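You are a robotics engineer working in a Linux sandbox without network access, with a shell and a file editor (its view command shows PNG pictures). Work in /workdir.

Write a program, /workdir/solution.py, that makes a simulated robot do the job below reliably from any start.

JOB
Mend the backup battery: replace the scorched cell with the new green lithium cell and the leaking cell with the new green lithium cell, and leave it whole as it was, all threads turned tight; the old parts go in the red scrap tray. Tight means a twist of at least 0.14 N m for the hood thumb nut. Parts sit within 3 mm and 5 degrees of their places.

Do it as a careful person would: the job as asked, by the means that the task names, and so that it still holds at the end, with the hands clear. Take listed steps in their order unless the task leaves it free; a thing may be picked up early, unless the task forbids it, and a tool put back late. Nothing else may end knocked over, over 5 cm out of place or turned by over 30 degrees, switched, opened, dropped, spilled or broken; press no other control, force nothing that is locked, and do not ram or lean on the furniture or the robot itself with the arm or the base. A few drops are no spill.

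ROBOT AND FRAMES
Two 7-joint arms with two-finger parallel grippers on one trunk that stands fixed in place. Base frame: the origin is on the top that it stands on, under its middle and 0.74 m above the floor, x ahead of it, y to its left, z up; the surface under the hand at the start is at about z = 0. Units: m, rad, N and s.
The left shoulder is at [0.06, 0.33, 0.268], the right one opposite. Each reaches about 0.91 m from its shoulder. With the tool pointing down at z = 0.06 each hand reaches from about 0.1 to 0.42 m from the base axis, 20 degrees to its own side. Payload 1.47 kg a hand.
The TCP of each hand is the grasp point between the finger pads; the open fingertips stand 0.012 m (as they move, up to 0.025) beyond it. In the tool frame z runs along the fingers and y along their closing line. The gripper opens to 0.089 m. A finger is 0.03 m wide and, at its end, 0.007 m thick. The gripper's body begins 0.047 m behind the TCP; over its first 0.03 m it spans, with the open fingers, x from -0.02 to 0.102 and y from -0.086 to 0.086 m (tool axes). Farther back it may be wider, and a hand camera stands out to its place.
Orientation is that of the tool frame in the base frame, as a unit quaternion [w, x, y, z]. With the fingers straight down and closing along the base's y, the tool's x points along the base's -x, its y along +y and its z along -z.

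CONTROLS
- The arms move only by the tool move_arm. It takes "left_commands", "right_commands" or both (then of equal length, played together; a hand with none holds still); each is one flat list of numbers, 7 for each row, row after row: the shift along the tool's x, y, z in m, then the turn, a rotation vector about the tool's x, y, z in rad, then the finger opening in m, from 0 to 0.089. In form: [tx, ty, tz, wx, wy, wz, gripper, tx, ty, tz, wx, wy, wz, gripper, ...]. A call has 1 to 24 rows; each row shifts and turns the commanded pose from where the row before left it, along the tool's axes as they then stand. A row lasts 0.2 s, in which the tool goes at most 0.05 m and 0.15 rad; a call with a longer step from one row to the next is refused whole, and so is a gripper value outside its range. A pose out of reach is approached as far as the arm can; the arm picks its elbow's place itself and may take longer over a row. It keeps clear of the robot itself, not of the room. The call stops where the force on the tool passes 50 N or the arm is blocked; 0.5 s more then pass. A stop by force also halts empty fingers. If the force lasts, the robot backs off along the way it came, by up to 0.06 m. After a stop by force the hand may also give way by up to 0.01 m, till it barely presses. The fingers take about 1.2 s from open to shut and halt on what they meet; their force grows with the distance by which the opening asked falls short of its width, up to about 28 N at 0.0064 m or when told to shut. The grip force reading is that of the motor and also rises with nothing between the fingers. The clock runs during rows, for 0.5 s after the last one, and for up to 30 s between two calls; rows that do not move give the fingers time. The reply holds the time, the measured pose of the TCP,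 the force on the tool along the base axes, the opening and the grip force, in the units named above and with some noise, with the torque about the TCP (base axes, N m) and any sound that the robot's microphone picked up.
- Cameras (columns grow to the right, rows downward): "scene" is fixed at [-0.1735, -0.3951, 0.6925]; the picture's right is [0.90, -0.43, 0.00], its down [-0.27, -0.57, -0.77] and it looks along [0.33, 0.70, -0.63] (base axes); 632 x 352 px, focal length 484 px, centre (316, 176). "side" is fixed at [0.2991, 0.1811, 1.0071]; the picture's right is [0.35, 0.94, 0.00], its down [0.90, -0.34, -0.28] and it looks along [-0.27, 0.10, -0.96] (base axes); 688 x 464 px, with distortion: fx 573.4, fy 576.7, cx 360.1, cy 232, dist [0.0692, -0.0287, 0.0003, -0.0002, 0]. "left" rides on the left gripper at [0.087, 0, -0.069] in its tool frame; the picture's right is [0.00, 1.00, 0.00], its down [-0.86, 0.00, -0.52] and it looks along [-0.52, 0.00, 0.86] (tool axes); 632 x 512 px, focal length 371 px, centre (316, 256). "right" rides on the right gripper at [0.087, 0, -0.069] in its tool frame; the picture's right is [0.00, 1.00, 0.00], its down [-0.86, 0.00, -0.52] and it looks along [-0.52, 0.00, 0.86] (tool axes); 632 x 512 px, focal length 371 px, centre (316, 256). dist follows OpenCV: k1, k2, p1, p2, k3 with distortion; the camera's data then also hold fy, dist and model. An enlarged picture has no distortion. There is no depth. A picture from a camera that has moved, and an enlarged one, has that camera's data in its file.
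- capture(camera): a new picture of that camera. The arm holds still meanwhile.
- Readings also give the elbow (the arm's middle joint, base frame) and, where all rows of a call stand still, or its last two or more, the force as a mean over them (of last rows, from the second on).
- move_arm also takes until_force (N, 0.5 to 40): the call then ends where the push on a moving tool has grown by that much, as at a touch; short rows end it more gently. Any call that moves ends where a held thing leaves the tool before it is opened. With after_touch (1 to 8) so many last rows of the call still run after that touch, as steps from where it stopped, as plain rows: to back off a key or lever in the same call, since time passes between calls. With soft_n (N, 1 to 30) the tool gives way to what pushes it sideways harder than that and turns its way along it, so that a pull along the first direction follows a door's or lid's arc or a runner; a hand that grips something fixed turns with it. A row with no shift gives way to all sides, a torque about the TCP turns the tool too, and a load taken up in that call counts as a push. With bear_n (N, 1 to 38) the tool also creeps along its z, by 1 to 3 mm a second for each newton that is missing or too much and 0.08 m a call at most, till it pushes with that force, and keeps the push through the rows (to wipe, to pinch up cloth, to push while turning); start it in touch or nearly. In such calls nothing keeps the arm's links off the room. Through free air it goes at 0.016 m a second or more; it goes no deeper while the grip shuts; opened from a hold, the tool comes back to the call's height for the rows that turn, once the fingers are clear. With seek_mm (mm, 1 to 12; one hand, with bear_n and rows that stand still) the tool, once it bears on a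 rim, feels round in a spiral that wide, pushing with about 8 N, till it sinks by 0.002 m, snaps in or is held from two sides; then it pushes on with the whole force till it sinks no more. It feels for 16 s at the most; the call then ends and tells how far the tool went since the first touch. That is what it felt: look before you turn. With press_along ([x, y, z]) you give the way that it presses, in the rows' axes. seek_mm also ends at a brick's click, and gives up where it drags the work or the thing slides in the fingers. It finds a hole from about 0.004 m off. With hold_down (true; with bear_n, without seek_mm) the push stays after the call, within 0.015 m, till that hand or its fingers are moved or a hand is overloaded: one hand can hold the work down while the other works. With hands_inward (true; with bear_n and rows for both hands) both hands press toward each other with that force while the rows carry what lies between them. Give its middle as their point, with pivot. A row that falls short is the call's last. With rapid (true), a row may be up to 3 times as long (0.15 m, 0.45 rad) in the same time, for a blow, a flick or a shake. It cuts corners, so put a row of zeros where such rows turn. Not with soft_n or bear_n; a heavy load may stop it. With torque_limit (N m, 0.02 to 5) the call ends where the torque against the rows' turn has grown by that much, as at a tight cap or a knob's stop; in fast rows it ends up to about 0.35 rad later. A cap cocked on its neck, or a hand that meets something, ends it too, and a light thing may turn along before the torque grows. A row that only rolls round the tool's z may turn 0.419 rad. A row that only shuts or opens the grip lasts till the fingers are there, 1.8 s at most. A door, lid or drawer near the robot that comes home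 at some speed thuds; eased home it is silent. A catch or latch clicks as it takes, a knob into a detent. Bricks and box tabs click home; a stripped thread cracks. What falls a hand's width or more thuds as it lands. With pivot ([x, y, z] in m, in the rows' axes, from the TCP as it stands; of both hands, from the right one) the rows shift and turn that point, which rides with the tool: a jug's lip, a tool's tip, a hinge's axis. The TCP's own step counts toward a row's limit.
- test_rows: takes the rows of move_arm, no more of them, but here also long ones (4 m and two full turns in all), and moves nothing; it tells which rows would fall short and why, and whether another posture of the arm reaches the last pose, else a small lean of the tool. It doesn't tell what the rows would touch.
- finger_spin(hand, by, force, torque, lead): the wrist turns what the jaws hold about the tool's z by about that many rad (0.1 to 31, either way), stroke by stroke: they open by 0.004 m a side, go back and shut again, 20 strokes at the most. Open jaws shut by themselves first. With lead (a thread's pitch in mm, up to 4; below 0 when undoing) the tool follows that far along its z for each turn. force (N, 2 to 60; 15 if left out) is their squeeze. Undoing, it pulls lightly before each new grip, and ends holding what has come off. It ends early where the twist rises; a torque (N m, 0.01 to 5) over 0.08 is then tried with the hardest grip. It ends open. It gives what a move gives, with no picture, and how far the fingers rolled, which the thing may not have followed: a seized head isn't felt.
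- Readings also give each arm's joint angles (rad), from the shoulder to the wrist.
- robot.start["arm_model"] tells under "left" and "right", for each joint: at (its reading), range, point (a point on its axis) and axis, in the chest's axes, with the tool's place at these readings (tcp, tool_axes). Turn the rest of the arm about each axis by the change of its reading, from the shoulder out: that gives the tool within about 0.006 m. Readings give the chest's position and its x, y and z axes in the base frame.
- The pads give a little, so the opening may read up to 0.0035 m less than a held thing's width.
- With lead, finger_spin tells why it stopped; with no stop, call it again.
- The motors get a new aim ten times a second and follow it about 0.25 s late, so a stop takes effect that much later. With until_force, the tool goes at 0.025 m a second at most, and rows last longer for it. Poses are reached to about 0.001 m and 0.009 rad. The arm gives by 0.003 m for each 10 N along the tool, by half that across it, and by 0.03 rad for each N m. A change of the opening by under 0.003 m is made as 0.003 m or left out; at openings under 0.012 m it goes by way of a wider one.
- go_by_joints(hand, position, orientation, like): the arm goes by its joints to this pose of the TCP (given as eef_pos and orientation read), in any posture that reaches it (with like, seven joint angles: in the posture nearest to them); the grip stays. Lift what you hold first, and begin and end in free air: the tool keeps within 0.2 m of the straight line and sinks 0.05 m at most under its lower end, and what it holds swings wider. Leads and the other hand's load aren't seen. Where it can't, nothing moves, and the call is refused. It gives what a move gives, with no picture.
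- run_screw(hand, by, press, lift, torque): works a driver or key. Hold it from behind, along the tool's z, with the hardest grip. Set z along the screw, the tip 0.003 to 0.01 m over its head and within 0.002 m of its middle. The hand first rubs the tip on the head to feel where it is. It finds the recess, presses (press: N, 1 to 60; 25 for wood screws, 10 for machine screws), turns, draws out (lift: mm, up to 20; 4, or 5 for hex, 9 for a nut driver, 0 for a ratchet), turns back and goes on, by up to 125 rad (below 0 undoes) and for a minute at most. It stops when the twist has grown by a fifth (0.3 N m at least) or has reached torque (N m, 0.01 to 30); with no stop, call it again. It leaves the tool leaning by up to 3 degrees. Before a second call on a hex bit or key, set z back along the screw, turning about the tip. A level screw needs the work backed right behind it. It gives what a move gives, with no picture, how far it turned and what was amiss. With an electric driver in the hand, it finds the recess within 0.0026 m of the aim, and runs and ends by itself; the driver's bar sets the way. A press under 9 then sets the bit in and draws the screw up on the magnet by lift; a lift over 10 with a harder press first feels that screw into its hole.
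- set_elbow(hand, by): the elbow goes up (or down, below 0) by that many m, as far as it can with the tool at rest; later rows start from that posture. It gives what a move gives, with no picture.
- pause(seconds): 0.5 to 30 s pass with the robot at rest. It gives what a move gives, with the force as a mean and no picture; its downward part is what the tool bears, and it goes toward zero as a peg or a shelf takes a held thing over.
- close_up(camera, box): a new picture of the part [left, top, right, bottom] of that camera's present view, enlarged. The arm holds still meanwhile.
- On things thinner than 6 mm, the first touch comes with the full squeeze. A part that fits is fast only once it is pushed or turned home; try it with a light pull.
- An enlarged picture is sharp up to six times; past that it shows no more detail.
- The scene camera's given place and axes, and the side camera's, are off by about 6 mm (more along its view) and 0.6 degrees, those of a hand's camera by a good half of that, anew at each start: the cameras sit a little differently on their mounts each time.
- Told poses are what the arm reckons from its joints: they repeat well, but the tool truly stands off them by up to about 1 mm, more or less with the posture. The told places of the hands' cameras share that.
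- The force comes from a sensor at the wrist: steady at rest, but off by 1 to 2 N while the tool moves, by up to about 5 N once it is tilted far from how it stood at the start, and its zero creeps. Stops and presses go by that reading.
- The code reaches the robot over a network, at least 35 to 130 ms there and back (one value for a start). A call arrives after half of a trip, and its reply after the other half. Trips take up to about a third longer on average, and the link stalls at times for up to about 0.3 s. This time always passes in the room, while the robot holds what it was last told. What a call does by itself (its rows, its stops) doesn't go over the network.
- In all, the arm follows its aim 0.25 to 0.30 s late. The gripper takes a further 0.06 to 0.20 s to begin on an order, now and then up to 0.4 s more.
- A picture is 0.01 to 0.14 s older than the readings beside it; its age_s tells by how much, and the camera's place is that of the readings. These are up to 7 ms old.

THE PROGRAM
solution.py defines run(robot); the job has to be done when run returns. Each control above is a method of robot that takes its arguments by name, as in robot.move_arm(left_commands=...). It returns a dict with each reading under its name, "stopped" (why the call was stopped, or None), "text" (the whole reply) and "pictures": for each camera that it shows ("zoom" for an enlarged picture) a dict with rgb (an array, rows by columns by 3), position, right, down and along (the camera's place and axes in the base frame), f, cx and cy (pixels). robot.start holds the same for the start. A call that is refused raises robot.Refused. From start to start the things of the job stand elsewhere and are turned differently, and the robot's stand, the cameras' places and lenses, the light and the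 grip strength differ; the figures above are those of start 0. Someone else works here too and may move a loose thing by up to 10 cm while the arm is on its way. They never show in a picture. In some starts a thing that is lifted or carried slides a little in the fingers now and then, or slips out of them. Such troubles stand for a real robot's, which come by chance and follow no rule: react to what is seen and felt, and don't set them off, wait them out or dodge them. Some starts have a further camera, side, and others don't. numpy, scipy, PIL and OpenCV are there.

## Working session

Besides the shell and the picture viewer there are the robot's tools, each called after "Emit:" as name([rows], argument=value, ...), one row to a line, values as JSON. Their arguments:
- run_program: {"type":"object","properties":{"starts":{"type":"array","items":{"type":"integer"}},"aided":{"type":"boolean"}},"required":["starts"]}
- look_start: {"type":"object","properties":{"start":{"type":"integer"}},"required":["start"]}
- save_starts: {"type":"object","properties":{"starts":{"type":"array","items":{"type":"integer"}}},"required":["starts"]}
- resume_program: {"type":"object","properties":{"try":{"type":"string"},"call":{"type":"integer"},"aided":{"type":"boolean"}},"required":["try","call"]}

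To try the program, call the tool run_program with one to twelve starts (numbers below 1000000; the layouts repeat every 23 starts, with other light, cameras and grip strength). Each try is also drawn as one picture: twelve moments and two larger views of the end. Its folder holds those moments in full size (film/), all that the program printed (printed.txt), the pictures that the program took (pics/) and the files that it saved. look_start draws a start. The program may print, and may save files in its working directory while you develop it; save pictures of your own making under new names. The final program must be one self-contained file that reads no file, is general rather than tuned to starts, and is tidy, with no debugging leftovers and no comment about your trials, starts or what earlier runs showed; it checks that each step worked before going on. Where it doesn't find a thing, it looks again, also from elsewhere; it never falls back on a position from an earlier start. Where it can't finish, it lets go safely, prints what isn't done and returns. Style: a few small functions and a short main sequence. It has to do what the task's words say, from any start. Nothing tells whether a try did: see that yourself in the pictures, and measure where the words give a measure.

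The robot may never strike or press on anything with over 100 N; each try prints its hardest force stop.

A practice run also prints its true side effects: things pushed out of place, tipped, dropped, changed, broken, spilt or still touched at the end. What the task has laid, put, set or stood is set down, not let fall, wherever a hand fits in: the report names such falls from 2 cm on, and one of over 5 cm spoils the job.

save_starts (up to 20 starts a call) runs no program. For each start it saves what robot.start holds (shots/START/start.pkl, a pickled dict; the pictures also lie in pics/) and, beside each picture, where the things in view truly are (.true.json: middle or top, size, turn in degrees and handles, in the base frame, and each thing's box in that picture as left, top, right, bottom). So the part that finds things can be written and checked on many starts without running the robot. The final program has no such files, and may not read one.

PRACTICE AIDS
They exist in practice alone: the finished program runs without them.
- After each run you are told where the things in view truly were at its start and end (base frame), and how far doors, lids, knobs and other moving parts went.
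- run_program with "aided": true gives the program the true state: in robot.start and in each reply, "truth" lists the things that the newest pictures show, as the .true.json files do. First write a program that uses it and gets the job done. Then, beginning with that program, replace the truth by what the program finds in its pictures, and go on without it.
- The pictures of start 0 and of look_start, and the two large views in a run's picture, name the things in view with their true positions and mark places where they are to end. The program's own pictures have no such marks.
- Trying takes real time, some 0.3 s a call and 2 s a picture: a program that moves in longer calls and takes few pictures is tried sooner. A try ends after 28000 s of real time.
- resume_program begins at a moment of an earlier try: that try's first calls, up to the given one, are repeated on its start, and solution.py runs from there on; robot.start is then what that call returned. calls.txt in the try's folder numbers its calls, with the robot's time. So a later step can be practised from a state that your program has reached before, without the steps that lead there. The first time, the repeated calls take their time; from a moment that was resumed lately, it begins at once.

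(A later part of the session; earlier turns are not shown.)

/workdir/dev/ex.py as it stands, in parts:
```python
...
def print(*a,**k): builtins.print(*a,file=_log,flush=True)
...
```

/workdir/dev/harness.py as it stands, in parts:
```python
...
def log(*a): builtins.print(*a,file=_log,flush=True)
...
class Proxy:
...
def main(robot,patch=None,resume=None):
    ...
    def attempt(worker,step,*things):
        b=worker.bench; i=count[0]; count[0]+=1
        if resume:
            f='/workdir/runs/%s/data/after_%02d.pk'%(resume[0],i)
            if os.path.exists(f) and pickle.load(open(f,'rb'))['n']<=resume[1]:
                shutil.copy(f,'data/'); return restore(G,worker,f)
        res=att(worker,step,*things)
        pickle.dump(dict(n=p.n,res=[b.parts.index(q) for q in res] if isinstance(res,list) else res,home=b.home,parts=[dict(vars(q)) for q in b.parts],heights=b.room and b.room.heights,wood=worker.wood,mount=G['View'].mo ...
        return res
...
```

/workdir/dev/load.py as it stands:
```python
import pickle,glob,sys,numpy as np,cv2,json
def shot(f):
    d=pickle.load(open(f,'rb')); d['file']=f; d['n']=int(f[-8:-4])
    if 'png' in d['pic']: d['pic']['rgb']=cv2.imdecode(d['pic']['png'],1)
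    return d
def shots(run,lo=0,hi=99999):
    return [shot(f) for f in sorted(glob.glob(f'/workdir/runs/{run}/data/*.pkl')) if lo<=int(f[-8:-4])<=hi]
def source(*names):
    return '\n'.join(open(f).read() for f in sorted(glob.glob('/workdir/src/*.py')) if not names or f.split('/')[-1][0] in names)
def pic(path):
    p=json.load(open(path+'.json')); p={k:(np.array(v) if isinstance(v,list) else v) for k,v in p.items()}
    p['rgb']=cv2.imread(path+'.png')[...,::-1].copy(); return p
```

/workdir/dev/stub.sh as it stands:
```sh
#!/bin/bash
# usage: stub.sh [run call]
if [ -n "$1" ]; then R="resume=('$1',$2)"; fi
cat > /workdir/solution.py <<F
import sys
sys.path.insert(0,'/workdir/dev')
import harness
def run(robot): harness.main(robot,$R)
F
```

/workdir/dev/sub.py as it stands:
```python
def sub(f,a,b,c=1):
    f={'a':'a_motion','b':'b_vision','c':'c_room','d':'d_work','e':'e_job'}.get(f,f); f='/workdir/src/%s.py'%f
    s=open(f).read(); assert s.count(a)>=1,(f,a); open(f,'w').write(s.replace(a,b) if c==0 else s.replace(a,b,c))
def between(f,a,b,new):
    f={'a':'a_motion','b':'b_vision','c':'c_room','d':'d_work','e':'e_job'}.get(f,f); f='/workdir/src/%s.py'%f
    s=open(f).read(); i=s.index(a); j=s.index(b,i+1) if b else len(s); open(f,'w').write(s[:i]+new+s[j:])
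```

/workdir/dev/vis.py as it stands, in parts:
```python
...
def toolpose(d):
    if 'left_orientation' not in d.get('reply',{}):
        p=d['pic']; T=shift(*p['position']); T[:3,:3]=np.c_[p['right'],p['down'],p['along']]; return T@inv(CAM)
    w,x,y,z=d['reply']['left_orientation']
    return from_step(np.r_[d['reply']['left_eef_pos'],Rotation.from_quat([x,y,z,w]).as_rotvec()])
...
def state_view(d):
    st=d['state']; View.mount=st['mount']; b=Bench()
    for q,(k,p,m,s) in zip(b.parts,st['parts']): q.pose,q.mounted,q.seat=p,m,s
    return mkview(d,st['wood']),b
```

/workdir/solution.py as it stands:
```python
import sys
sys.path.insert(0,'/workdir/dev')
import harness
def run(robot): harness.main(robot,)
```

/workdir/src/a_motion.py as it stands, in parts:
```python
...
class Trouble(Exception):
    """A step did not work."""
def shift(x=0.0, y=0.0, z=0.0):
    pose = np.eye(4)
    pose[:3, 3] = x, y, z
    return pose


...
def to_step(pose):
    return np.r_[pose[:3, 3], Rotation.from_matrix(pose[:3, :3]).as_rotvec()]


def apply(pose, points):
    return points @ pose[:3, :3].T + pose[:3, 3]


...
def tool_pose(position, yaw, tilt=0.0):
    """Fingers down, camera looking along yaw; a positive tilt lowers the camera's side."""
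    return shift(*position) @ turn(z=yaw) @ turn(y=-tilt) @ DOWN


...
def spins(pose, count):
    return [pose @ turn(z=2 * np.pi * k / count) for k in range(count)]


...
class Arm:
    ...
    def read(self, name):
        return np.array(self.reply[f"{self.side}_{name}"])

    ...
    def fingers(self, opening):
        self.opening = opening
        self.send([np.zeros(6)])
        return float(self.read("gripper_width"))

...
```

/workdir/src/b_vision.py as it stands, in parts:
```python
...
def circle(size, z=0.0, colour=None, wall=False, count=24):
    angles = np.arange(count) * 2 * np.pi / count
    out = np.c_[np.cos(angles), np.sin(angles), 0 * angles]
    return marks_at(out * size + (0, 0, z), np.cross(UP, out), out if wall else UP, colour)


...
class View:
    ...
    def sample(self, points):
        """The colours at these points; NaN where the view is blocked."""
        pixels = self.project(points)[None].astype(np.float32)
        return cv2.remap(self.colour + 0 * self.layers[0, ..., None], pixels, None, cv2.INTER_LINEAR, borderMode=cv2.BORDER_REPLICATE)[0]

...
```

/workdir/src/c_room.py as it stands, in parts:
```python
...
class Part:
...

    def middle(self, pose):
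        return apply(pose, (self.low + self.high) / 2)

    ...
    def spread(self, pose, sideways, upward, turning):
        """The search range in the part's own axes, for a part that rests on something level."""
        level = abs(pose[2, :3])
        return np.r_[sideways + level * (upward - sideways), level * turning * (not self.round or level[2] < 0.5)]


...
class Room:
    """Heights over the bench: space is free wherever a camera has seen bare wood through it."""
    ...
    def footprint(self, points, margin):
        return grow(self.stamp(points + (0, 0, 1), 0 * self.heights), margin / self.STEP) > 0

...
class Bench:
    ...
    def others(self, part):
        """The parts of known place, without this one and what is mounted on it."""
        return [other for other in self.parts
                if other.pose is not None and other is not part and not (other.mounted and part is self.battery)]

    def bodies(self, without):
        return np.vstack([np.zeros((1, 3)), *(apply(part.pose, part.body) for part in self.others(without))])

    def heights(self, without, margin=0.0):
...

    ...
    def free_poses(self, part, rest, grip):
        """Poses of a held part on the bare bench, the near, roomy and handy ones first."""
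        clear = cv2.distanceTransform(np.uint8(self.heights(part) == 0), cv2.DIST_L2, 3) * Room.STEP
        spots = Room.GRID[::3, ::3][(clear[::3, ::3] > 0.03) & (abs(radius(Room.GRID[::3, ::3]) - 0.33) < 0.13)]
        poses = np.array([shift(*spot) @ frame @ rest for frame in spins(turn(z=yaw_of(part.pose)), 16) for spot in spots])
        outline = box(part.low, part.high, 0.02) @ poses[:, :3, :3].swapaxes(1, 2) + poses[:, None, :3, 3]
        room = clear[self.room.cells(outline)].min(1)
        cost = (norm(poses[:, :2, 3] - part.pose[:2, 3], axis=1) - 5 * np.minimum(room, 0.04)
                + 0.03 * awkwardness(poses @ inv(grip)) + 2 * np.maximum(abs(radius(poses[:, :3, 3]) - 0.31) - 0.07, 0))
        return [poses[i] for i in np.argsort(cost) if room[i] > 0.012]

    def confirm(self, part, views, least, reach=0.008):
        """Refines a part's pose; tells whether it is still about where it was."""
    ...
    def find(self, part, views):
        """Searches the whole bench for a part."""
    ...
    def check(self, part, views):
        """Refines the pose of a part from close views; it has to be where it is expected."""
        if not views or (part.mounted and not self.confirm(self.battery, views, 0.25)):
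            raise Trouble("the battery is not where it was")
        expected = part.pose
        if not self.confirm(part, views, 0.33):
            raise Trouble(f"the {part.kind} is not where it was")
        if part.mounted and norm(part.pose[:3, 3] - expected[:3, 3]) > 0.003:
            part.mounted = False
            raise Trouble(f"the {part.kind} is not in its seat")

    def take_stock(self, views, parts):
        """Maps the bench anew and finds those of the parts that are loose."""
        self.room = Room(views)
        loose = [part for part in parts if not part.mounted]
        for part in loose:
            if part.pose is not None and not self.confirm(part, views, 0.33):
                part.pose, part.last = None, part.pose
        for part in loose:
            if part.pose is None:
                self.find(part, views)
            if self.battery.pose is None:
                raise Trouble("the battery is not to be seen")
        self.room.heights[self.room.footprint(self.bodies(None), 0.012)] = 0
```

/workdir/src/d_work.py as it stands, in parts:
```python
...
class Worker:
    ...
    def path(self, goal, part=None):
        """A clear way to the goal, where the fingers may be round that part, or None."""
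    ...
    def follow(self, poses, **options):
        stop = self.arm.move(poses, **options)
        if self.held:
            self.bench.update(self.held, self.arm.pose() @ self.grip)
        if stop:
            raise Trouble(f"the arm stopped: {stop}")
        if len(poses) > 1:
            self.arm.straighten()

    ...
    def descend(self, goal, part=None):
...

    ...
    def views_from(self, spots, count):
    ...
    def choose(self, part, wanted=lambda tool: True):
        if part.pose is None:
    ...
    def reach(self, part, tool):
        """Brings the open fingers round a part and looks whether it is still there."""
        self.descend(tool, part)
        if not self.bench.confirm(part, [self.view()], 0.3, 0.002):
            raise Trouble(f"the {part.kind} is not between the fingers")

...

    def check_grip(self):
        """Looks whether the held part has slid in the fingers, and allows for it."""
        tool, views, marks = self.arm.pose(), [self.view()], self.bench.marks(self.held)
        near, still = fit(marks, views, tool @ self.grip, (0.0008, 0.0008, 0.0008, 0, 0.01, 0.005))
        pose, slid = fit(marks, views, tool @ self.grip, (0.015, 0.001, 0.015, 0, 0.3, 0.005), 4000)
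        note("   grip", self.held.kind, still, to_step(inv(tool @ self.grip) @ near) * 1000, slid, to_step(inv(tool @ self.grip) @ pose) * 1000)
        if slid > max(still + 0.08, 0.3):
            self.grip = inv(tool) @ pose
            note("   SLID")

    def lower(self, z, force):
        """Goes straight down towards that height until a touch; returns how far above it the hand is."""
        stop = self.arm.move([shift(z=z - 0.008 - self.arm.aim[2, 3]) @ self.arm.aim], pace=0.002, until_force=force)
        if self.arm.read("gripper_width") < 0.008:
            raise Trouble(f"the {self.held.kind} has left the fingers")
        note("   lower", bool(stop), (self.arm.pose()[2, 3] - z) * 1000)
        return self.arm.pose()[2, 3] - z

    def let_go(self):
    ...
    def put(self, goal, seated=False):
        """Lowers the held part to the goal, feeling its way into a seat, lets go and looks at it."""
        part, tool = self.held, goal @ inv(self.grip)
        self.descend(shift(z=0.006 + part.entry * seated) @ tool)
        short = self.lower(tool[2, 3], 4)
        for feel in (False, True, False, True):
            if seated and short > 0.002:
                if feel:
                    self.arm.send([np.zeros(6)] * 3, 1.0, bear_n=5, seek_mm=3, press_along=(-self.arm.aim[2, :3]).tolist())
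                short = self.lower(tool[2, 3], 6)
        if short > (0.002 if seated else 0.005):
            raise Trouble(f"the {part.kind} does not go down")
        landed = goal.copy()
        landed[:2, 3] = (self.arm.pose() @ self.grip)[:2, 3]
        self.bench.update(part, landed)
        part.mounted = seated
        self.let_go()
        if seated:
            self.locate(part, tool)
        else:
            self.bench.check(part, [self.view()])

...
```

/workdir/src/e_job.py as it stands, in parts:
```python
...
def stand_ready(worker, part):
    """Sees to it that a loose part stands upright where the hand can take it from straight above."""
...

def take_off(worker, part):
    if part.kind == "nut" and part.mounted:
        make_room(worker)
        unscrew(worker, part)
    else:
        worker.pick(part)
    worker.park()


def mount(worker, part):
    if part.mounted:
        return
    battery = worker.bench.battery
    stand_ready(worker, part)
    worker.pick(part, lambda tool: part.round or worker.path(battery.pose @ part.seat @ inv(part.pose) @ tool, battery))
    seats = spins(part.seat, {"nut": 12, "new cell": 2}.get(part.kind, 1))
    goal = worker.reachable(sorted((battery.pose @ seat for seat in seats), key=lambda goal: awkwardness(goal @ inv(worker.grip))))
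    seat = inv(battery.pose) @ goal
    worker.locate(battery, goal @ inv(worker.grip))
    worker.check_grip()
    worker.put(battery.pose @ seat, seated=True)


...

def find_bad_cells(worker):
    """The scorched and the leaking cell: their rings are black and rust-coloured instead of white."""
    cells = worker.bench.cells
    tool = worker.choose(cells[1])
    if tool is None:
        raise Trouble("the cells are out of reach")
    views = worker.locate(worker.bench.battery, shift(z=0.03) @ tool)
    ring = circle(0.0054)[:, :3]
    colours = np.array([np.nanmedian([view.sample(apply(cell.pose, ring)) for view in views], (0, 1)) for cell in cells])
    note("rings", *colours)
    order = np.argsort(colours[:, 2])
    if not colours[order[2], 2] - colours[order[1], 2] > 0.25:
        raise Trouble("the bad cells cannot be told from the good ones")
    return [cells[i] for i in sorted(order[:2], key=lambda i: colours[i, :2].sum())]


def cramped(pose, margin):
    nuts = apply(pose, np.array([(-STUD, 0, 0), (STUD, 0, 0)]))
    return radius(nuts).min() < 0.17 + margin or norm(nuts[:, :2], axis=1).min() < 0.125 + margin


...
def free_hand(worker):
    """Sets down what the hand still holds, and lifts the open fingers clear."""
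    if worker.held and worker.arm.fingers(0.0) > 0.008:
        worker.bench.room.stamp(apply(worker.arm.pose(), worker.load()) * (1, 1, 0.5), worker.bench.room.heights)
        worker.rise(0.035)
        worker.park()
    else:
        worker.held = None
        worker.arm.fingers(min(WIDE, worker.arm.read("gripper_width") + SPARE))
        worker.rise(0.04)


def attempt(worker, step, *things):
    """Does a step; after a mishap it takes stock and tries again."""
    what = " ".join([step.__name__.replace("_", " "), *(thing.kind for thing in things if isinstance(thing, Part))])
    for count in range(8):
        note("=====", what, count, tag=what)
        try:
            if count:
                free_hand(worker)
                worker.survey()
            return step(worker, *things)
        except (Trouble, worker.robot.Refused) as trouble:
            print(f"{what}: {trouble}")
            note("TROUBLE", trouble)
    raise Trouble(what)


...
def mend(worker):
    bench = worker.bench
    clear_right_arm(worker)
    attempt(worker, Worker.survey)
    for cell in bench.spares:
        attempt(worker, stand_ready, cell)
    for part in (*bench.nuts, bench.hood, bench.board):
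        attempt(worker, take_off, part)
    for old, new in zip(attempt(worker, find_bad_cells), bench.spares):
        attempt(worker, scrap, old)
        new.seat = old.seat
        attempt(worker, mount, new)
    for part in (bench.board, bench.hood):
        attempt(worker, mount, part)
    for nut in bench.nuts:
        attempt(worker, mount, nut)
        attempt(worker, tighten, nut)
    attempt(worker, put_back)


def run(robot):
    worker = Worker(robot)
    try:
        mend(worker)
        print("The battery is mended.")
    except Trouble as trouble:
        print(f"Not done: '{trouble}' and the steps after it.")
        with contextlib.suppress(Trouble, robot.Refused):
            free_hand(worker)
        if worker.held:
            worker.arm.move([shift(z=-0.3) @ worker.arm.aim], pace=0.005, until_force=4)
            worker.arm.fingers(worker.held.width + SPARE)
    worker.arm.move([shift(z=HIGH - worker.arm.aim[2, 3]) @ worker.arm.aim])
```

View /tmp/m.png

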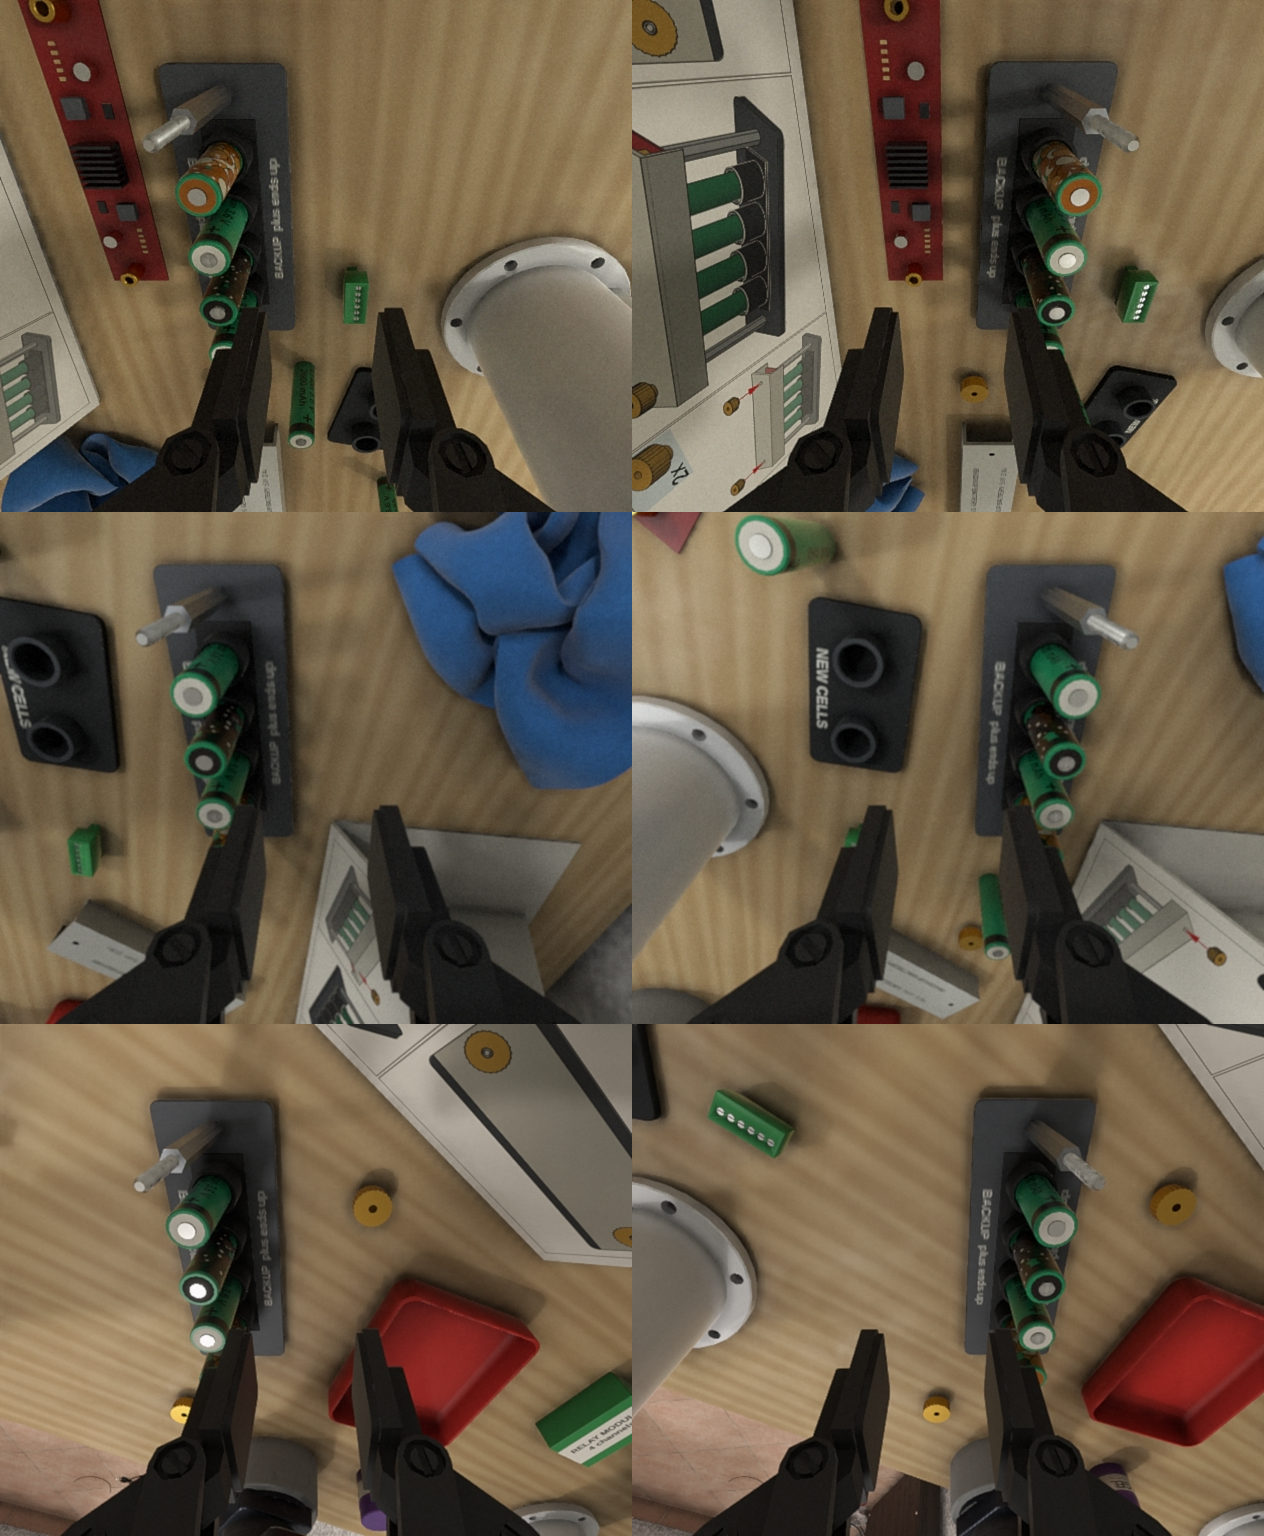

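```bash
cd /workdir && cat > /tmp/p1.py <<'E'
from sub import *
between('d','    def check_grip(self):','    def lower(self',
'''    def check_grip(self):
        """Looks whether the held part has slid in the fingers, and allows for it."""
        part, tool, view = self.held, self.arm.pose(), self.view()
        marks, expected = self.bench.marks(part), tool @ self.grip
        still = fit(marks, [view], expected, (0.0012, 0.0008, 0.0012, 0, 0.01, 0.005))[1]
        pose, quality = fit(marks, [view], expected, (0.015, 0.001, 0.015, 0, 0.01 if part.round else 0.3, 0.005), 4000)
        note("   grip", part.kind, still, quality, tool[:3, :3].T @ (pose - expected)[:3, 3] * 1000, to_step(inv(expected) @ pose)[4])
        if part.round:
            # One picture does not tell how far off a small part is.
            sight = (expected - view.told)[:3, 3]
            pose[:3, 3] -= sight * (sight @ (pose - expected)[:3, 3]) / (sight @ sight)
        slid = quality > max(still + 0.04, 0.3) and abs(apply(pose, part.body) - apply(expected, part.body)).max() > 0.002
        if slid:
            self.grip = inv(tool) @ pose
            note("   SLID", tool[:3, :3].T @ (pose - expected)[:3, 3] * 1000)
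        return slid

''')
sub('d','''        if not self.bench.confirm(part, [self.view()], 0.3, 0.002):
''','''        quality = fit(self.bench.marks(part), [self.view()], part.pose, part.spread(part.pose, 0.002, 0.001, 0.02))[1]
        note("   between", quality)
        if quality < 0.3:
''')
sub('d','z - 0.008 - self.arm.aim','z - 0.01 - self.arm.aim')
sub('d','self.descend(shift(z=0.006 + part.entry * seated) @ tool)','self.descend(shift(z=0.006 + (part.entry if seated else 0.006)) @ tool)')
sub('d','(0.002 if seated else 0.005)','(0.002 if seated else 0.009)')
sub('c','''        if not self.confirm(part, views, 0.33):
            raise Trouble(f"the {part.kind} is not where it was")
        if part.mounted and norm(part.pose[:3, 3] - expected[:3, 3]) > 0.003:
            part.mounted = False
            raise Trouble(f"the {part.kind} is not in its seat")
''','''        found = self.confirm(part, views, 0.25 if part is self.battery else 0.33)
        if not found or (part.mounted and norm(part.pose[:3, 3] - expected[:3, 3]) > 0.003):
            part.mounted = False
            raise Trouble(f"the {part.kind} is not where it should be")
''')
between('c','    def take_stock(',None,
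'''    def in_seat(self, part, views):
        """Looks whether a part that seems loose sits in the battery after all."""
        seat = self.battery.pose @ part.seat
        pose, quality = fit(part.marks, views, seat, part.spread(seat, 0.006, 0.006, 0.05))
        note("in seat?", part.kind, quality, (pose - seat)[:3, 3] * 1000)
        if quality > 0.4 and norm(pose[:3, 3] - seat[:3, 3]) < 0.003:
            part.pose, part.mounted = pose, True

    def take_stock(self, views, parts):
        """Maps the bench anew and finds those of the parts that are loose."""
        self.room = Room(views)
        for part in parts:
            if part.seat is not None and not part.mounted and self.battery.pose is not None:
                self.in_seat(part, views)
        loose = [part for part in parts if not part.mounted]
        for part in loose:
            if part.pose is not None and not self.confirm(part, views, 0.33):
                part.lose()
        for part in loose:
            if part.pose is None:
                self.find(part, views)
            if self.battery.pose is None:
                raise Trouble("the battery is not to be seen")
        self.room.heights[self.room.footprint(self.bodies(None), 0.012)] = 0
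''')
sub('c','''    def middle(self, pose):''','''    def lose(self):
        self.pose, self.last = None, self.pose

    def middle(self, pose):''')
sub('c','''        clear = cv2.distanceTransform(np.uint8(self.heights(part) == 0), cv2.DIST_L2, 3) * Room.STEP
''','''        bare = self.heights(part) == 0
        for lying in (other for other in self.others(part) if other.pose[2, 2] < 0.7):
            bare &= ~self.room.footprint(apply(lying.pose, lying.body), 0.03)
        clear = cv2.distanceTransform(np.uint8(bare), cv2.DIST_L2, 3) * Room.STEP
''')
between('e','def find_bad_cells','def cramped',
'''def find_bad_cells(worker):
    """The scorched and the leaking cell: their rings are black and rust-coloured instead of white."""
    battery, cells = worker.bench.battery, worker.bench.cells
    worker.arm.fingers(WIDE)
    frames = sorted(spins(battery.pose, 2), key=awkwardness)
    views = worker.views_from([frame @ tool_pose((0.02, y, z), 0) for z in (0.18, 0.24) for frame in frames for y in (0.03, -0.03)], 2)
    worker.bench.check(battery, views)
    rings = [np.vstack([view.sample(apply(cell.pose, circle(0.0054)[:, :3])) for view in views]) for cell in cells]
    if max(np.isnan(ring).mean() for ring in rings) > 0.6:
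        raise Trouble("not all cells are in view")
    red, yellow, light = np.nanmedian(rings, 1).T
    note("rings", red + yellow, light, np.isnan(rings).mean((1, 2)))
    rusty = red + yellow > 0.7
    order = [i for i in np.argsort(light) if not rusty[i]]
    if len(order) != 3 or light[order[1]] - light[order[0]] < 0.5:
        raise Trouble("the bad cells cannot be told from the good ones")
    return cells[order[0]], cells[rusty.argmax()]


''')
sub('e','''    worker.check_grip()
    worker.put(battery.pose @ seat, seated=True)''','''    if worker.check_grip() and part.round:
        raise Trouble(f"the {part.kind} has slid in the fingers")
    worker.put(battery.pose @ seat, seated=True)''')
sub('e','''def take_off(worker, part):''','''def stand_up_early(worker, cell):
    if worker.choose(cell) is not None:
        stand_ready(worker, cell)


def take_off(worker, part):''')
sub('e','attempt(worker, stand_ready, cell)','attempt(worker, stand_up_early, cell)')
sub('e','        new.seat = old.seat\n','        new.seat, old.seat = old.seat, None\n')
sub('e','''    else:
        worker.held = None
        worker.arm.fingers(min''','''    else:
        if worker.held:
            worker.held.lose()
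        worker.held = None
        worker.arm.fingers(min''')
sub('e','''        except (Trouble, worker.robot.Refused) as trouble:
            print(f"{what}: {trouble}")
            note("TROUBLE", trouble)''','''        except Exception as trouble:
            print(f"{what}: {trouble}")
            note("TROUBLE", trouble, "" if isinstance(trouble, Trouble) else __import__("traceback").format_exc())''')
sub('d','raise Trouble(f"the arm stopped: {stop}")','''raise Trouble(f"the arm stopped: {stop.split(';')[0]}")''')
sub('d','''        self.bench.check(part, [self.view()])''','''        self.bench.check(part, [self.view()])''')
E
PYTHONPATH=dev python3 /tmp/p1.py && sed -i 's/res=\[b.parts.index(q) for q in res\] if isinstance(res,list)/res=[b.parts.index(q) for q in res] if isinstance(res,(list,tuple))/' dev/harness.py && dev/stub.sh && cd dev && cat > /tmp/s1.py <<'E'
import sys; sys.path.insert(0,'/workdir/dev')
from vis import *
# seat hypothesis scores in survey views of failed runs
def note(*a): pass
for run in ('026_start6','026_start8','026_start7','024_start5','026_start2'):
    L=open(f'/workdir/runs/{run}/log.txt').read().split('\n')
    marks=[(int(l.split('@')[1]),l) for l in L if l.startswith('=====') and ' 0 @' not in l]
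    for n,l in marks[:1]+marks[-1:]:
        S=[d for d in shots(run,n,n+70) if toolpose(d)[2,3]>0.33 and d['reply']['left_gripper_width']>0.08][:10]
        if len(S)<5: continue
        V=[state_view(d)[0] for d in S]; b=state_view(S[-1])[1]
        out=[]
        for p in b.parts:
            if p.seat is None: continue
            seat=b.battery.pose@p.seat; pose,q=fit(p.marks,V,seat,p.spread(seat,.006,.006,.05))
            out.append('%s%s %.2f/%.0f'%(p.kind[:5],'*'*p.mounted,q,norm((pose-seat)[:3,3])*1000))
        print(run,l[6:30],len(S),' | '.join(out))
E
python3 /tmp/s1.py
```

```text
026_start8 find bad cells 1 @476 10 hood 0.15/6 | board 0.09/8 | nut 0.08/10 | nut 0.08/9 | old c* 0.53/1 | old c* 0.50/0 | old c* 0.54/1 | old c* 0.44/1
026_start8 find bad cells 7 @748 10 hood 0.16/7 | board 0.09/9 | nut 0.07/9 | nut 0.08/8 | old c* 0.53/1 | old c* 0.50/0 | old c* 0.55/1 | old c* 0.45/1
026_start7 stand ready new cell 1 @ 10 hood* 0.65/0 | board* 0.13/4 | nut* 0.64/0 | nut* 0.64/0 | old c* 0.24/9 | old c* 0.23/7 | old c* 0.23/8 | old c* 0.24/7
026_start7 stand ready new cell 7 @ 10 hood* 0.66/0 | board* 0.12/4 | nut* 0.64/0 | nut* 0.63/1 | old c* 0.24/9 | old c* 0.24/5 | old c* 0.24/7 | old c* 0.24/5
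024_start5 stand ready new cell 1 @ 10 hood* 0.61/1 | board* 0.11/3 | nut* 0.67/0 | nut* 0.65/0 | old c* 0.24/9 | old c* 0.24/7 | old c* 0.24/10 | old c* 0.26/5
026_start2 find bad cells 1 @379 10 hood 0.13/8 | board 0.10/9 | nut 0.08/6 | nut 0.08/10 | old c* 0.57/1 | old c* 0.52/0 | old c* 0.55/1 | old c* 0.43/1
026_start2 find bad cells 1 @379 10 hood 0.13/8 | board 0.10/9 | nut 0.08/6 | nut 0.08/10 | old c* 0.57/1 | old c* 0.52/0 | old c* 0.55/1 | old c* 0.43/0
```

Emit:
run_program(starts=[3,7,9,11,12,13], aided=true)

```text
start 3: the program ran to its end; ended at 1434 s after 1066 calls; force stops 0; side effects: none; picture: runs/027_start3/film.png
truly, at the start (base frame, m): backup battery base middle [0.317, 0.258, 0.054], turned -94.0 degrees; green lithium cell middle [0.321, 0.303, 0.043], turned -94.0 degrees; green lithium cell middle [0.186, 0.469, 0.039], turned -100.0 degrees; green lithium cell middle [0.316, 0.243, 0.043], turned -94.0 degrees; green lithium cell middle [0.234, 0.374, 0.033], turned -132.0 degrees; red contact board middle [0.317, 0.258, 0.083], turned -94.0 degrees; grey battery hood middle [0.317, 0.258, 0.082], turned -94.0 degrees; hood thumb nut middle [0.323, 0.332, 0.1], turned -94.0 degrees; hood thumb nut middle [0.312, 0.184, 0.1], turned -94.0 degrees; scorched cell middle [0.319, 0.273, 0.043], turned -94.0 degrees; leaking cell middle [0.314, 0.213, 0.043], turned -94.0 degrees; red scrap tray top [0.247, 0.013, 0.004], turned 128.0 degrees; blue cloth middle [0.43, 0.525, 0.022], its own corners [[0.35, 0.564, 0.009], [0.375, 0.535, 0.001], [0.477, 0.426, 0.001], [0.423, 0.607, 0.006]], 21% lying open; battery leaflet middle [0.48, 0.21, 0.133], turned -89.0 degrees; red scrap tray middle [0.247, 0.013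, 0.014], turned -52.0 degrees; teal t-shirt middle [0.479, -0.183, 0.035], its own corners (two of the hem, then the upper outer ends) [[0.56, -0.187, 0.002], [0.484, -0.206, 0.001], [0.463, -0.084, 0.001], [0.54, -0.256, 0.003]], the middle of its top edge [0.387, -0.13, 0.002], 17% lying open
truly, at the end (base frame, m): backup battery base middle [0.318, 0.259, 0.054], turned -95.0 degrees; green lithium cell middle [0.322, 0.304, 0.043], turned -95.0 degrees; green lithium cell middle [0.314, 0.214, 0.043], turned 115.0 degrees; green lithium cell middle [0.317, 0.244, 0.043], turned -95.0 degrees; green lithium cell middle [0.32, 0.274, 0.043], turned 118.0 degrees; red contact board middle [0.319, 0.259, 0.083], turned -95.0 degrees; grey battery hood middle [0.319, 0.258, 0.082], turned -95.0 degrees; hood thumb nut middle [0.325, 0.333, 0.1], turned -55.0 degrees; hood thumb nut middle [0.312, 0.185, 0.1], turned 37.0 degrees; scorched cell middle [0.234, 0.029, 0.037], turned -90.0 degrees; leaking cell middle [0.227, -0.002, 0.037], turned -90.0 degrees; red scrap tray top [0.247, 0.013, 0.004], turned 128.0 degrees; folded teal t-shirt middle [0.293, -0.411, 0.031], turned -89.0 degrees; battery leaflet middle [0.48, 0.21, 0.133], turned -89.0 degrees; six pole terminal middle [0.188, 0.302, 0.011], turned -92.0 degrees; folded teal t-shirt middle [0.301, -0.406, 0.01], turned -91.0 degrees
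mount board: the board is not between the fingers
The battery is mended.

start 7: the program ran to its end; ended at 1216 s after 939 calls; force stops 0; side effects: none; picture: runs/027_start7/film.png
truly, at the start (base frame, m): backup battery base middle [0.313, 0.306, 0.054], turned -95.0 degrees; green lithium cell middle [0.316, 0.351, 0.043], turned -95.0 degrees; green lithium cell middle [0.259, 0.429, 0.009], turned 127.0 degrees; green lithium cell middle [0.312, 0.291, 0.043], turned -95.0 degrees; green lithium cell middle [0.139, 0.492, 0.033], turned 23.0 degrees; red contact board middle [0.313, 0.306, 0.083], turned -95.0 degrees; grey battery hood middle [0.313, 0.306, 0.082], turned -95.0 degrees; hood thumb nut middle [0.319, 0.38, 0.1], turned -95.0 degrees; hood thumb nut middle [0.307, 0.232, 0.1], turned -95.0 degrees; scorched cell middle [0.314, 0.321, 0.043], turned -95.0 degrees; red scrap tray top [0.247, 0.032, 0.004], turned -19.0 degrees; blue cloth middle [0.43, 0.525, 0.022], its own corners [[0.35, 0.565, 0.009], [0.375, 0.535, 0.001], [0.477, 0.426, 0.001], [0.423, 0.607, 0.006]], 21% lying open; battery leaflet middle [0.5, 0.192, 0.133], turned -94.0 degrees; new cell holder middle [0.198, 0.42, 0.01], turned -92.0 degrees; teal t-shirt middle [0.479, -0.183, 0.035], its own corners (two of the hem, then the upper outer ends) [[0.56, -0.187, 0.002], [0.484, -0.206, 0.001], [0.463, -0.084, 0.001], [0.54, -0.256, 0.003]], the middle of its top edge [0.387, -0.13, 0.002], 17% lying open; red scrap tray middle [0.247, 0.032, 0.014], turned 161.0 degrees
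truly, at the end (base frame, m): backup battery base middle [0.312, 0.306, 0.054], turned -94.0 degrees; green lithium cell middle [0.315, 0.35, 0.043], turned -94.0 degrees; green lithium cell middle [0.309, 0.261, 0.043], turned 11.0 degrees; green lithium cell middle [0.311, 0.291, 0.043], turned -94.0 degrees; green lithium cell middle [0.313, 0.32, 0.043], turned 38.0 degrees; red contact board middle [0.312, 0.305, 0.083], turned -94.0 degrees; grey battery hood middle [0.312, 0.306, 0.082], turned -94.0 degrees; hood thumb nut middle [0.318, 0.379, 0.1], turned 86.0 degrees; hood thumb nut middle [0.306, 0.232, 0.1], turned 34.0 degrees; scorched cell middle [0.228, 0.039, 0.037], turned 90.0 degrees; leaking cell middle [0.268, 0.025, 0.037], turned -30.0 degrees; red scrap tray top [0.247, 0.032, 0.004], turned -19.0 degrees; folded teal t-shirt middle [0.293, -0.411, 0.031], turned -89.0 degrees; six pole terminal middle [0.188, 0.302, 0.011], turned -92.0 degrees; folded teal t-shirt middle [0.301, -0.406, 0.01], turned -91.0 degrees; battery leaflet middle [0.5, 0.192, 0.133], turned -94.0 degrees
The battery is mended.

start 9: the program ran to its end; ended at 1924 s after 1483 calls; force stops 0; side effects: none; picture: runs/027_start9/film.png
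truly, at the start (base frame, m): backup battery base middle [0.083, 0.149, 0.054], turned -106.0 degrees; green lithium cell middle [0.095, 0.193, 0.043], turned -106.0 degrees; green lithium cell middle [0.235, 0.35, 0.033], turned 143.0 degrees; green lithium cell middle [0.079, 0.135, 0.043], turned -106.0 degrees; green lithium cell middle [0.189, 0.41, 0.039], turned -130.0 degrees; grey battery hood middle [0.083, 0.149, 0.082], turned -106.0 degrees; hood thumb nut middle [0.103, 0.221, 0.1], turned -106.0 degrees; hood thumb nut middle [0.063, 0.078, 0.1], turned -106.0 degrees; scorched cell middle [0.087, 0.164, 0.043], turned -106.0 degrees; leaking cell middle [0.071, 0.106, 0.043], turned -106.0 degrees; red scrap tray top [0.268, -0.038, 0.004], turned 68.0 degrees; battery leaflet middle [0.5, 0.107, 0.133], turned -94.0 degrees; blue cloth middle [0.43, 0.475, 0.022], its own corners [[0.35, 0.515, 0.009], [0.375, 0.485, 0.001], [0.477, 0.376, 0.001], [0.423, 0.557, 0.006]], 21% lying open; red scrap tray middle [0.268, -0.038, 0.014], turned -112.0 degrees; teal t-shirt middle [0.479, -0.233, 0.035], its own corners (two of the hem, then the upper outer ends) [[0.56, -0.237, 0.002], [0.484, -0.256, 0.001], [0.463, -0.134, 0.001], [0.54, -0.306, 0.003]], the middle of its top edge [0.387, -0.18, 0.002], 17% lying open; new cell holder middle [0.167, 0.4, 0.01], turned -81.0 degrees
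truly, at the end (base frame, m): backup battery base middle [0.158, 0.11, 0.054], turned -108.0 degrees; green lithium cell middle [0.162, 0.124, 0.043], turned 35.0 degrees; green lithium cell middle [0.153, 0.096, 0.043], turned -108.0 degrees; green lithium cell middle [0.143, 0.068, 0.043], turned 96.0 degrees; red contact board middle [0.158, 0.11, 0.083], turned -109.0 degrees; grey battery hood middle [0.299, 0.266, 0.012], turned -41.0 degrees; hood thumb nut middle [0.272, 0.195, 0.007], turned 85.0 degrees; hood thumb nut middle [0.14, -0.033, 0.007], turned 39.0 degrees; scorched cell middle [0.244, -0.029, 0.037], turned -84.0 degrees; red scrap tray top [0.268, -0.038, 0.004], turned 68.0 degrees; folded teal t-shirt middle [0.293, -0.461, 0.031], turned -89.0 degrees; six pole terminal middle [0.188, 0.252, 0.011], turned -92.0 degrees; folded teal t-shirt middle [0.301, -0.456, 0.01], turned -91.0 degrees; battery leaflet middle [0.5, 0.107, 0.133], turned -94.0 degrees; new cell holder middle [0.167, 0.4, 0.01], turned -81.0 degrees; relay box middle [0.228, -0.248, 0.013], turned -90.0 degrees
truly, parts that move: brown carton left wall turns from 90 (shut) to 0 (open) degrees: 2 at the start, 2 to 2 on the way, 2 at the end
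mount new cell: the arm stopped: out of reach
mount new cell: the arm stopped: out of reach
mount new cell: the arm stopped: out of reach
mount new cell: the arm stopped: out of reach
mount new cell: the arm stopped: out of reach
mount hood: the battery is not where it should be
mount hood: the battery is not where it should be
mount hood: the battery is not where it should be
mount hood: the battery is not where it should be
mount hood: the battery is not where it should be
mount hood: the battery is not where it should be
mount hood: the battery is not where it should be
mount hood: the battery is not where it should be
Not done: 'mount hood' and the steps after it.

start 11: the program ran to its end; ended at 1229 s after 978 calls; force stops 0; side effects: none; picture: runs/027_start11/film.png
truly, at the start (base frame, m): backup battery base middle [0.191, 0.165, 0.054], turned -95.0 degrees; green lithium cell middle [0.195, 0.21, 0.043], turned -95.0 degrees; green lithium cell middle [0.181, 0.496, 0.033], turned -46.0 degrees; green lithium cell middle [0.206, 0.443, 0.039], turned -56.0 degrees; red contact board middle [0.191, 0.165, 0.083], turned -95.0 degrees; grey battery hood middle [0.191, 0.165, 0.082], turned -95.0 degrees; hood thumb nut middle [0.198, 0.239, 0.1], turned -95.0 degrees; hood thumb nut middle [0.184, 0.092, 0.1], turned -95.0 degrees; red scrap tray top [0.196, -0.011, 0.004], turned 77.0 degrees; battery leaflet middle [0.472, 0.161, 0.133], turned -104.0 degrees; blue cloth middle [0.43, 0.525, 0.022], its own corners [[0.35, 0.565, 0.009], [0.375, 0.535, 0.001], [0.477, 0.426, 0.001], [0.423, 0.607, 0.006]], 21% lying open; red scrap tray middle [0.196, -0.011, 0.014], turned -103.0 degrees; teal t-shirt middle [0.479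, -0.183, 0.035], its own corners (two of the hem, then the upper outer ends) [[0.56, -0.187, 0.002], [0.484, -0.206, 0.001], [0.463, -0.084, 0.001], [0.54, -0.256, 0.003]], the middle of its top edge [0.387, -0.13, 0.002], 17% lying open; relay box middle [0.228, -0.198, 0.013], turned -90.0 degrees; new cell holder middle [0.21, 0.395, 0.01], turned -72.0 degrees; six pole terminal middle [0.188, 0.302, 0.011], turned -92.0 degrees
truly, at the end (base frame, m): backup battery base middle [0.191, 0.166, 0.054], turned -95.0 degrees; green lithium cell middle [0.195, 0.21, 0.043], turned -95.0 degrees; green lithium cell middle [0.188, 0.121, 0.043], turned 173.0 degrees; green lithium cell middle [0.193, 0.181, 0.043], turned 174.0 degrees; red contact board middle [0.192, 0.165, 0.083], turned -95.0 degrees; grey battery hood middle [0.192, 0.165, 0.082], turned -95.0 degrees; hood thumb nut middle [0.197, 0.239, 0.1], turned -40.0 degrees; hood thumb nut middle [0.185, 0.092, 0.1], turned 55.0 degrees; leaking cell middle [0.221, -0.018, 0.037], turned -60.0 degrees; red scrap tray top [0.196, -0.011, 0.004], turned 77.0 degrees; folded teal t-shirt middle [0.293, -0.411, 0.031], turned -89.0 degrees; folded teal t-shirt middle [0.301, -0.406, 0.01], turned -91.0 degrees; six pole terminal middle [0.188, 0.302, 0.011], turned -92.0 degrees; battery leaflet middle [0.472, 0.161, 0.133], turned -104.0 degrees; red scrap tray middle [0.196, -0.011, 0.014], turned -103.0 degrees; new cell holder middle [0.21, 0.395, 0.01], turned -72.0 degrees
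mount nut: the nut is not between the fingers
The battery is mended.

start 12: the program ran to its end; ended at 1163 s after 946 calls; force stops 0; side effects: none; picture: runs/027_start12/film.png
truly, at the start (base frame, m): backup battery base middle [0.271, 0.179, 0.054], turned -110.0 degrees; green lithium cell middle [0.287, 0.221, 0.043], turned -110.0 degrees; green lithium cell middle [0.158, 0.46, 0.039], turned 12.0 degrees; green lithium cell middle [0.266, 0.165, 0.043], turned -110.0 degrees; green lithium cell middle [0.237, 0.467, 0.033], turned -37.0 degrees; red contact board middle [0.271, 0.179, 0.083], turned -110.0 degrees; grey battery hood middle [0.271, 0.179, 0.082], turned -110.0 degrees; hood thumb nut middle [0.297, 0.249, 0.1], turned -110.0 degrees; hood thumb nut middle [0.246, 0.11, 0.1], turned -110.0 degrees; scorched cell middle [0.277, 0.193, 0.043], turned -110.0 degrees; leaking cell middle [0.256, 0.137, 0.043], turned -110.0 degrees; battery leaflet middle [0.51, 0.18, 0.133], turned -90.0 degrees; blue cloth middle [0.43, 0.525, 0.022], its own corners [[0.35, 0.565, 0.009], [0.375, 0.535, 0.001], [0.477, 0.426, 0.001], [0.423, 0.607, 0.006]], 21% lying open; red scrap tray middle [0.224, -0.002, 0.014], turned -98.0 degrees; teal t-shirt middle [0.479, -0.183, 0.035], its own corners (two of the hem, then the upper outer ends) [[0.56, -0.187, 0.002], [0.484, -0.206, 0.001], [0.463, -0.084, 0.001], [0.54, -0.256, 0.003]], the middle of its top edge [0.387, -0.13, 0.002], 17% lying open; new cell holder middle [0.175, 0.425, 0.01], turned -102.0 degrees
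truly, at the end (base frame, m): backup battery base middle [0.272, 0.181, 0.054], turned -110.0 degrees; green lithium cell middle [0.288, 0.223, 0.043], turned -110.0 degrees; green lithium cell middle [0.258, 0.138, 0.043], turned -125.0 degrees; green lithium cell middle [0.267, 0.167, 0.043], turned -110.0 degrees; green lithium cell middle [0.278, 0.195, 0.043], turned 173.0 degrees; red contact board middle [0.273, 0.181, 0.083], turned -110.0 degrees; grey battery hood middle [0.272, 0.18, 0.082], turned -109.0 degrees; hood thumb nut middle [0.298, 0.25, 0.1], turned 62.0 degrees; hood thumb nut middle [0.247, 0.111, 0.1], turned 23.0 degrees; scorched cell middle [0.228, 0.017, 0.037], turned -90.0 degrees; leaking cell middle [0.221, -0.021, 0.037], turned -90.0 degrees; red scrap tray top [0.224, -0.002, 0.004], turned 82.0 degrees; folded teal t-shirt middle [0.293, -0.411, 0.031], turned -89.0 degrees; six pole terminal middle [0.188, 0.302, 0.011], turned -92.0 degrees; folded teal t-shirt middle [0.301, -0.406, 0.01], turned -91.0 degrees; battery leaflet middle [0.51, 0.18, 0.133], turned -90.0 degrees
mount new cell: the new cell has slid in the fingers
The battery is mended.

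start 13: the program ran to its end; ended at 1141 s after 883 calls; force stops 0; side effects: none; picture: runs/027_start13/film.png
truly, at the start (base frame, m): backup battery base middle [0.272, 0.181, 0.054], turned -53.0 degrees; green lithium cell middle [0.245, 0.217, 0.043], turned -53.0 degrees; green lithium cell middle [0.224, 0.42, 0.033], turned 68.0 degrees; green lithium cell middle [0.281, 0.169, 0.043], turned -53.0 degrees; green lithium cell middle [0.145, 0.495, 0.033], turned 104.0 degrees; grey battery hood middle [0.272, 0.181, 0.082], turned -53.0 degrees; hood thumb nut middle [0.227, 0.24, 0.1], turned -53.0 degrees; hood thumb nut middle [0.316, 0.121, 0.1], turned -53.0 degrees; scorched cell middle [0.263, 0.193, 0.043], turned -53.0 degrees; leaking cell middle [0.299, 0.145, 0.043], turned -53.0 degrees; red scrap tray top [0.189, -0.031, 0.004], turned 68.0 degrees; battery leaflet middle [0.491, 0.188, 0.133], turned -92.0 degrees; teal t-shirt middle [0.479, -0.183, 0.035], its own corners (two of the hem, then the upper outer ends) [[0.56, -0.187, 0.002], [0.484, -0.206, 0.001], [0.463, -0.084, 0.001], [0.54, -0.256, 0.003]], the middle of its top edge [0.387, -0.13, 0.002], 17% lying open; red scrap tray middle [0.189, -0.031, 0.014], turned -112.0 degrees; relay box middle [0.228, -0.198, 0.013], turned -90.0 degrees; six pole terminal middle [0.188, 0.302, 0.011], turned -92.0 degrees
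truly, at the end (base frame, m): backup battery base middle [0.271, 0.182, 0.054], turned -55.0 degrees; green lithium cell middle [0.245, 0.219, 0.043], turned -55.0 degrees; green lithium cell middle [0.263, 0.194, 0.043], turned -9.0 degrees; green lithium cell middle [0.28, 0.17, 0.043], turned -55.0 degrees; green lithium cell middle [0.297, 0.145, 0.043], turned -24.0 degrees; red contact board middle [0.271, 0.181, 0.083], turned -55.0 degrees; grey battery hood middle [0.271, 0.181, 0.082], turned -55.0 degrees; hood thumb nut middle [0.229, 0.243, 0.1], turned 94.0 degrees; hood thumb nut middle [0.314, 0.122, 0.1], turned 118.0 degrees; scorched cell middle [0.164, -0.023, 0.037], turned -90.0 degrees; leaking cell middle [0.181, -0.048, 0.037], turned -60.0 degrees; red scrap tray top [0.189, -0.031, 0.004], turned 68.0 degrees; folded teal t-shirt middle [0.293, -0.411, 0.031], turned -89.0 degrees; six pole terminal middle [0.188, 0.302, 0.011], turned -92.0 degrees; folded teal t-shirt middle [0.301, -0.406, 0.01], turned -91.0 degrees; new cell holder middle [0.156, 0.394, 0.01], turned -100.0 degrees
The battery is mended.
```

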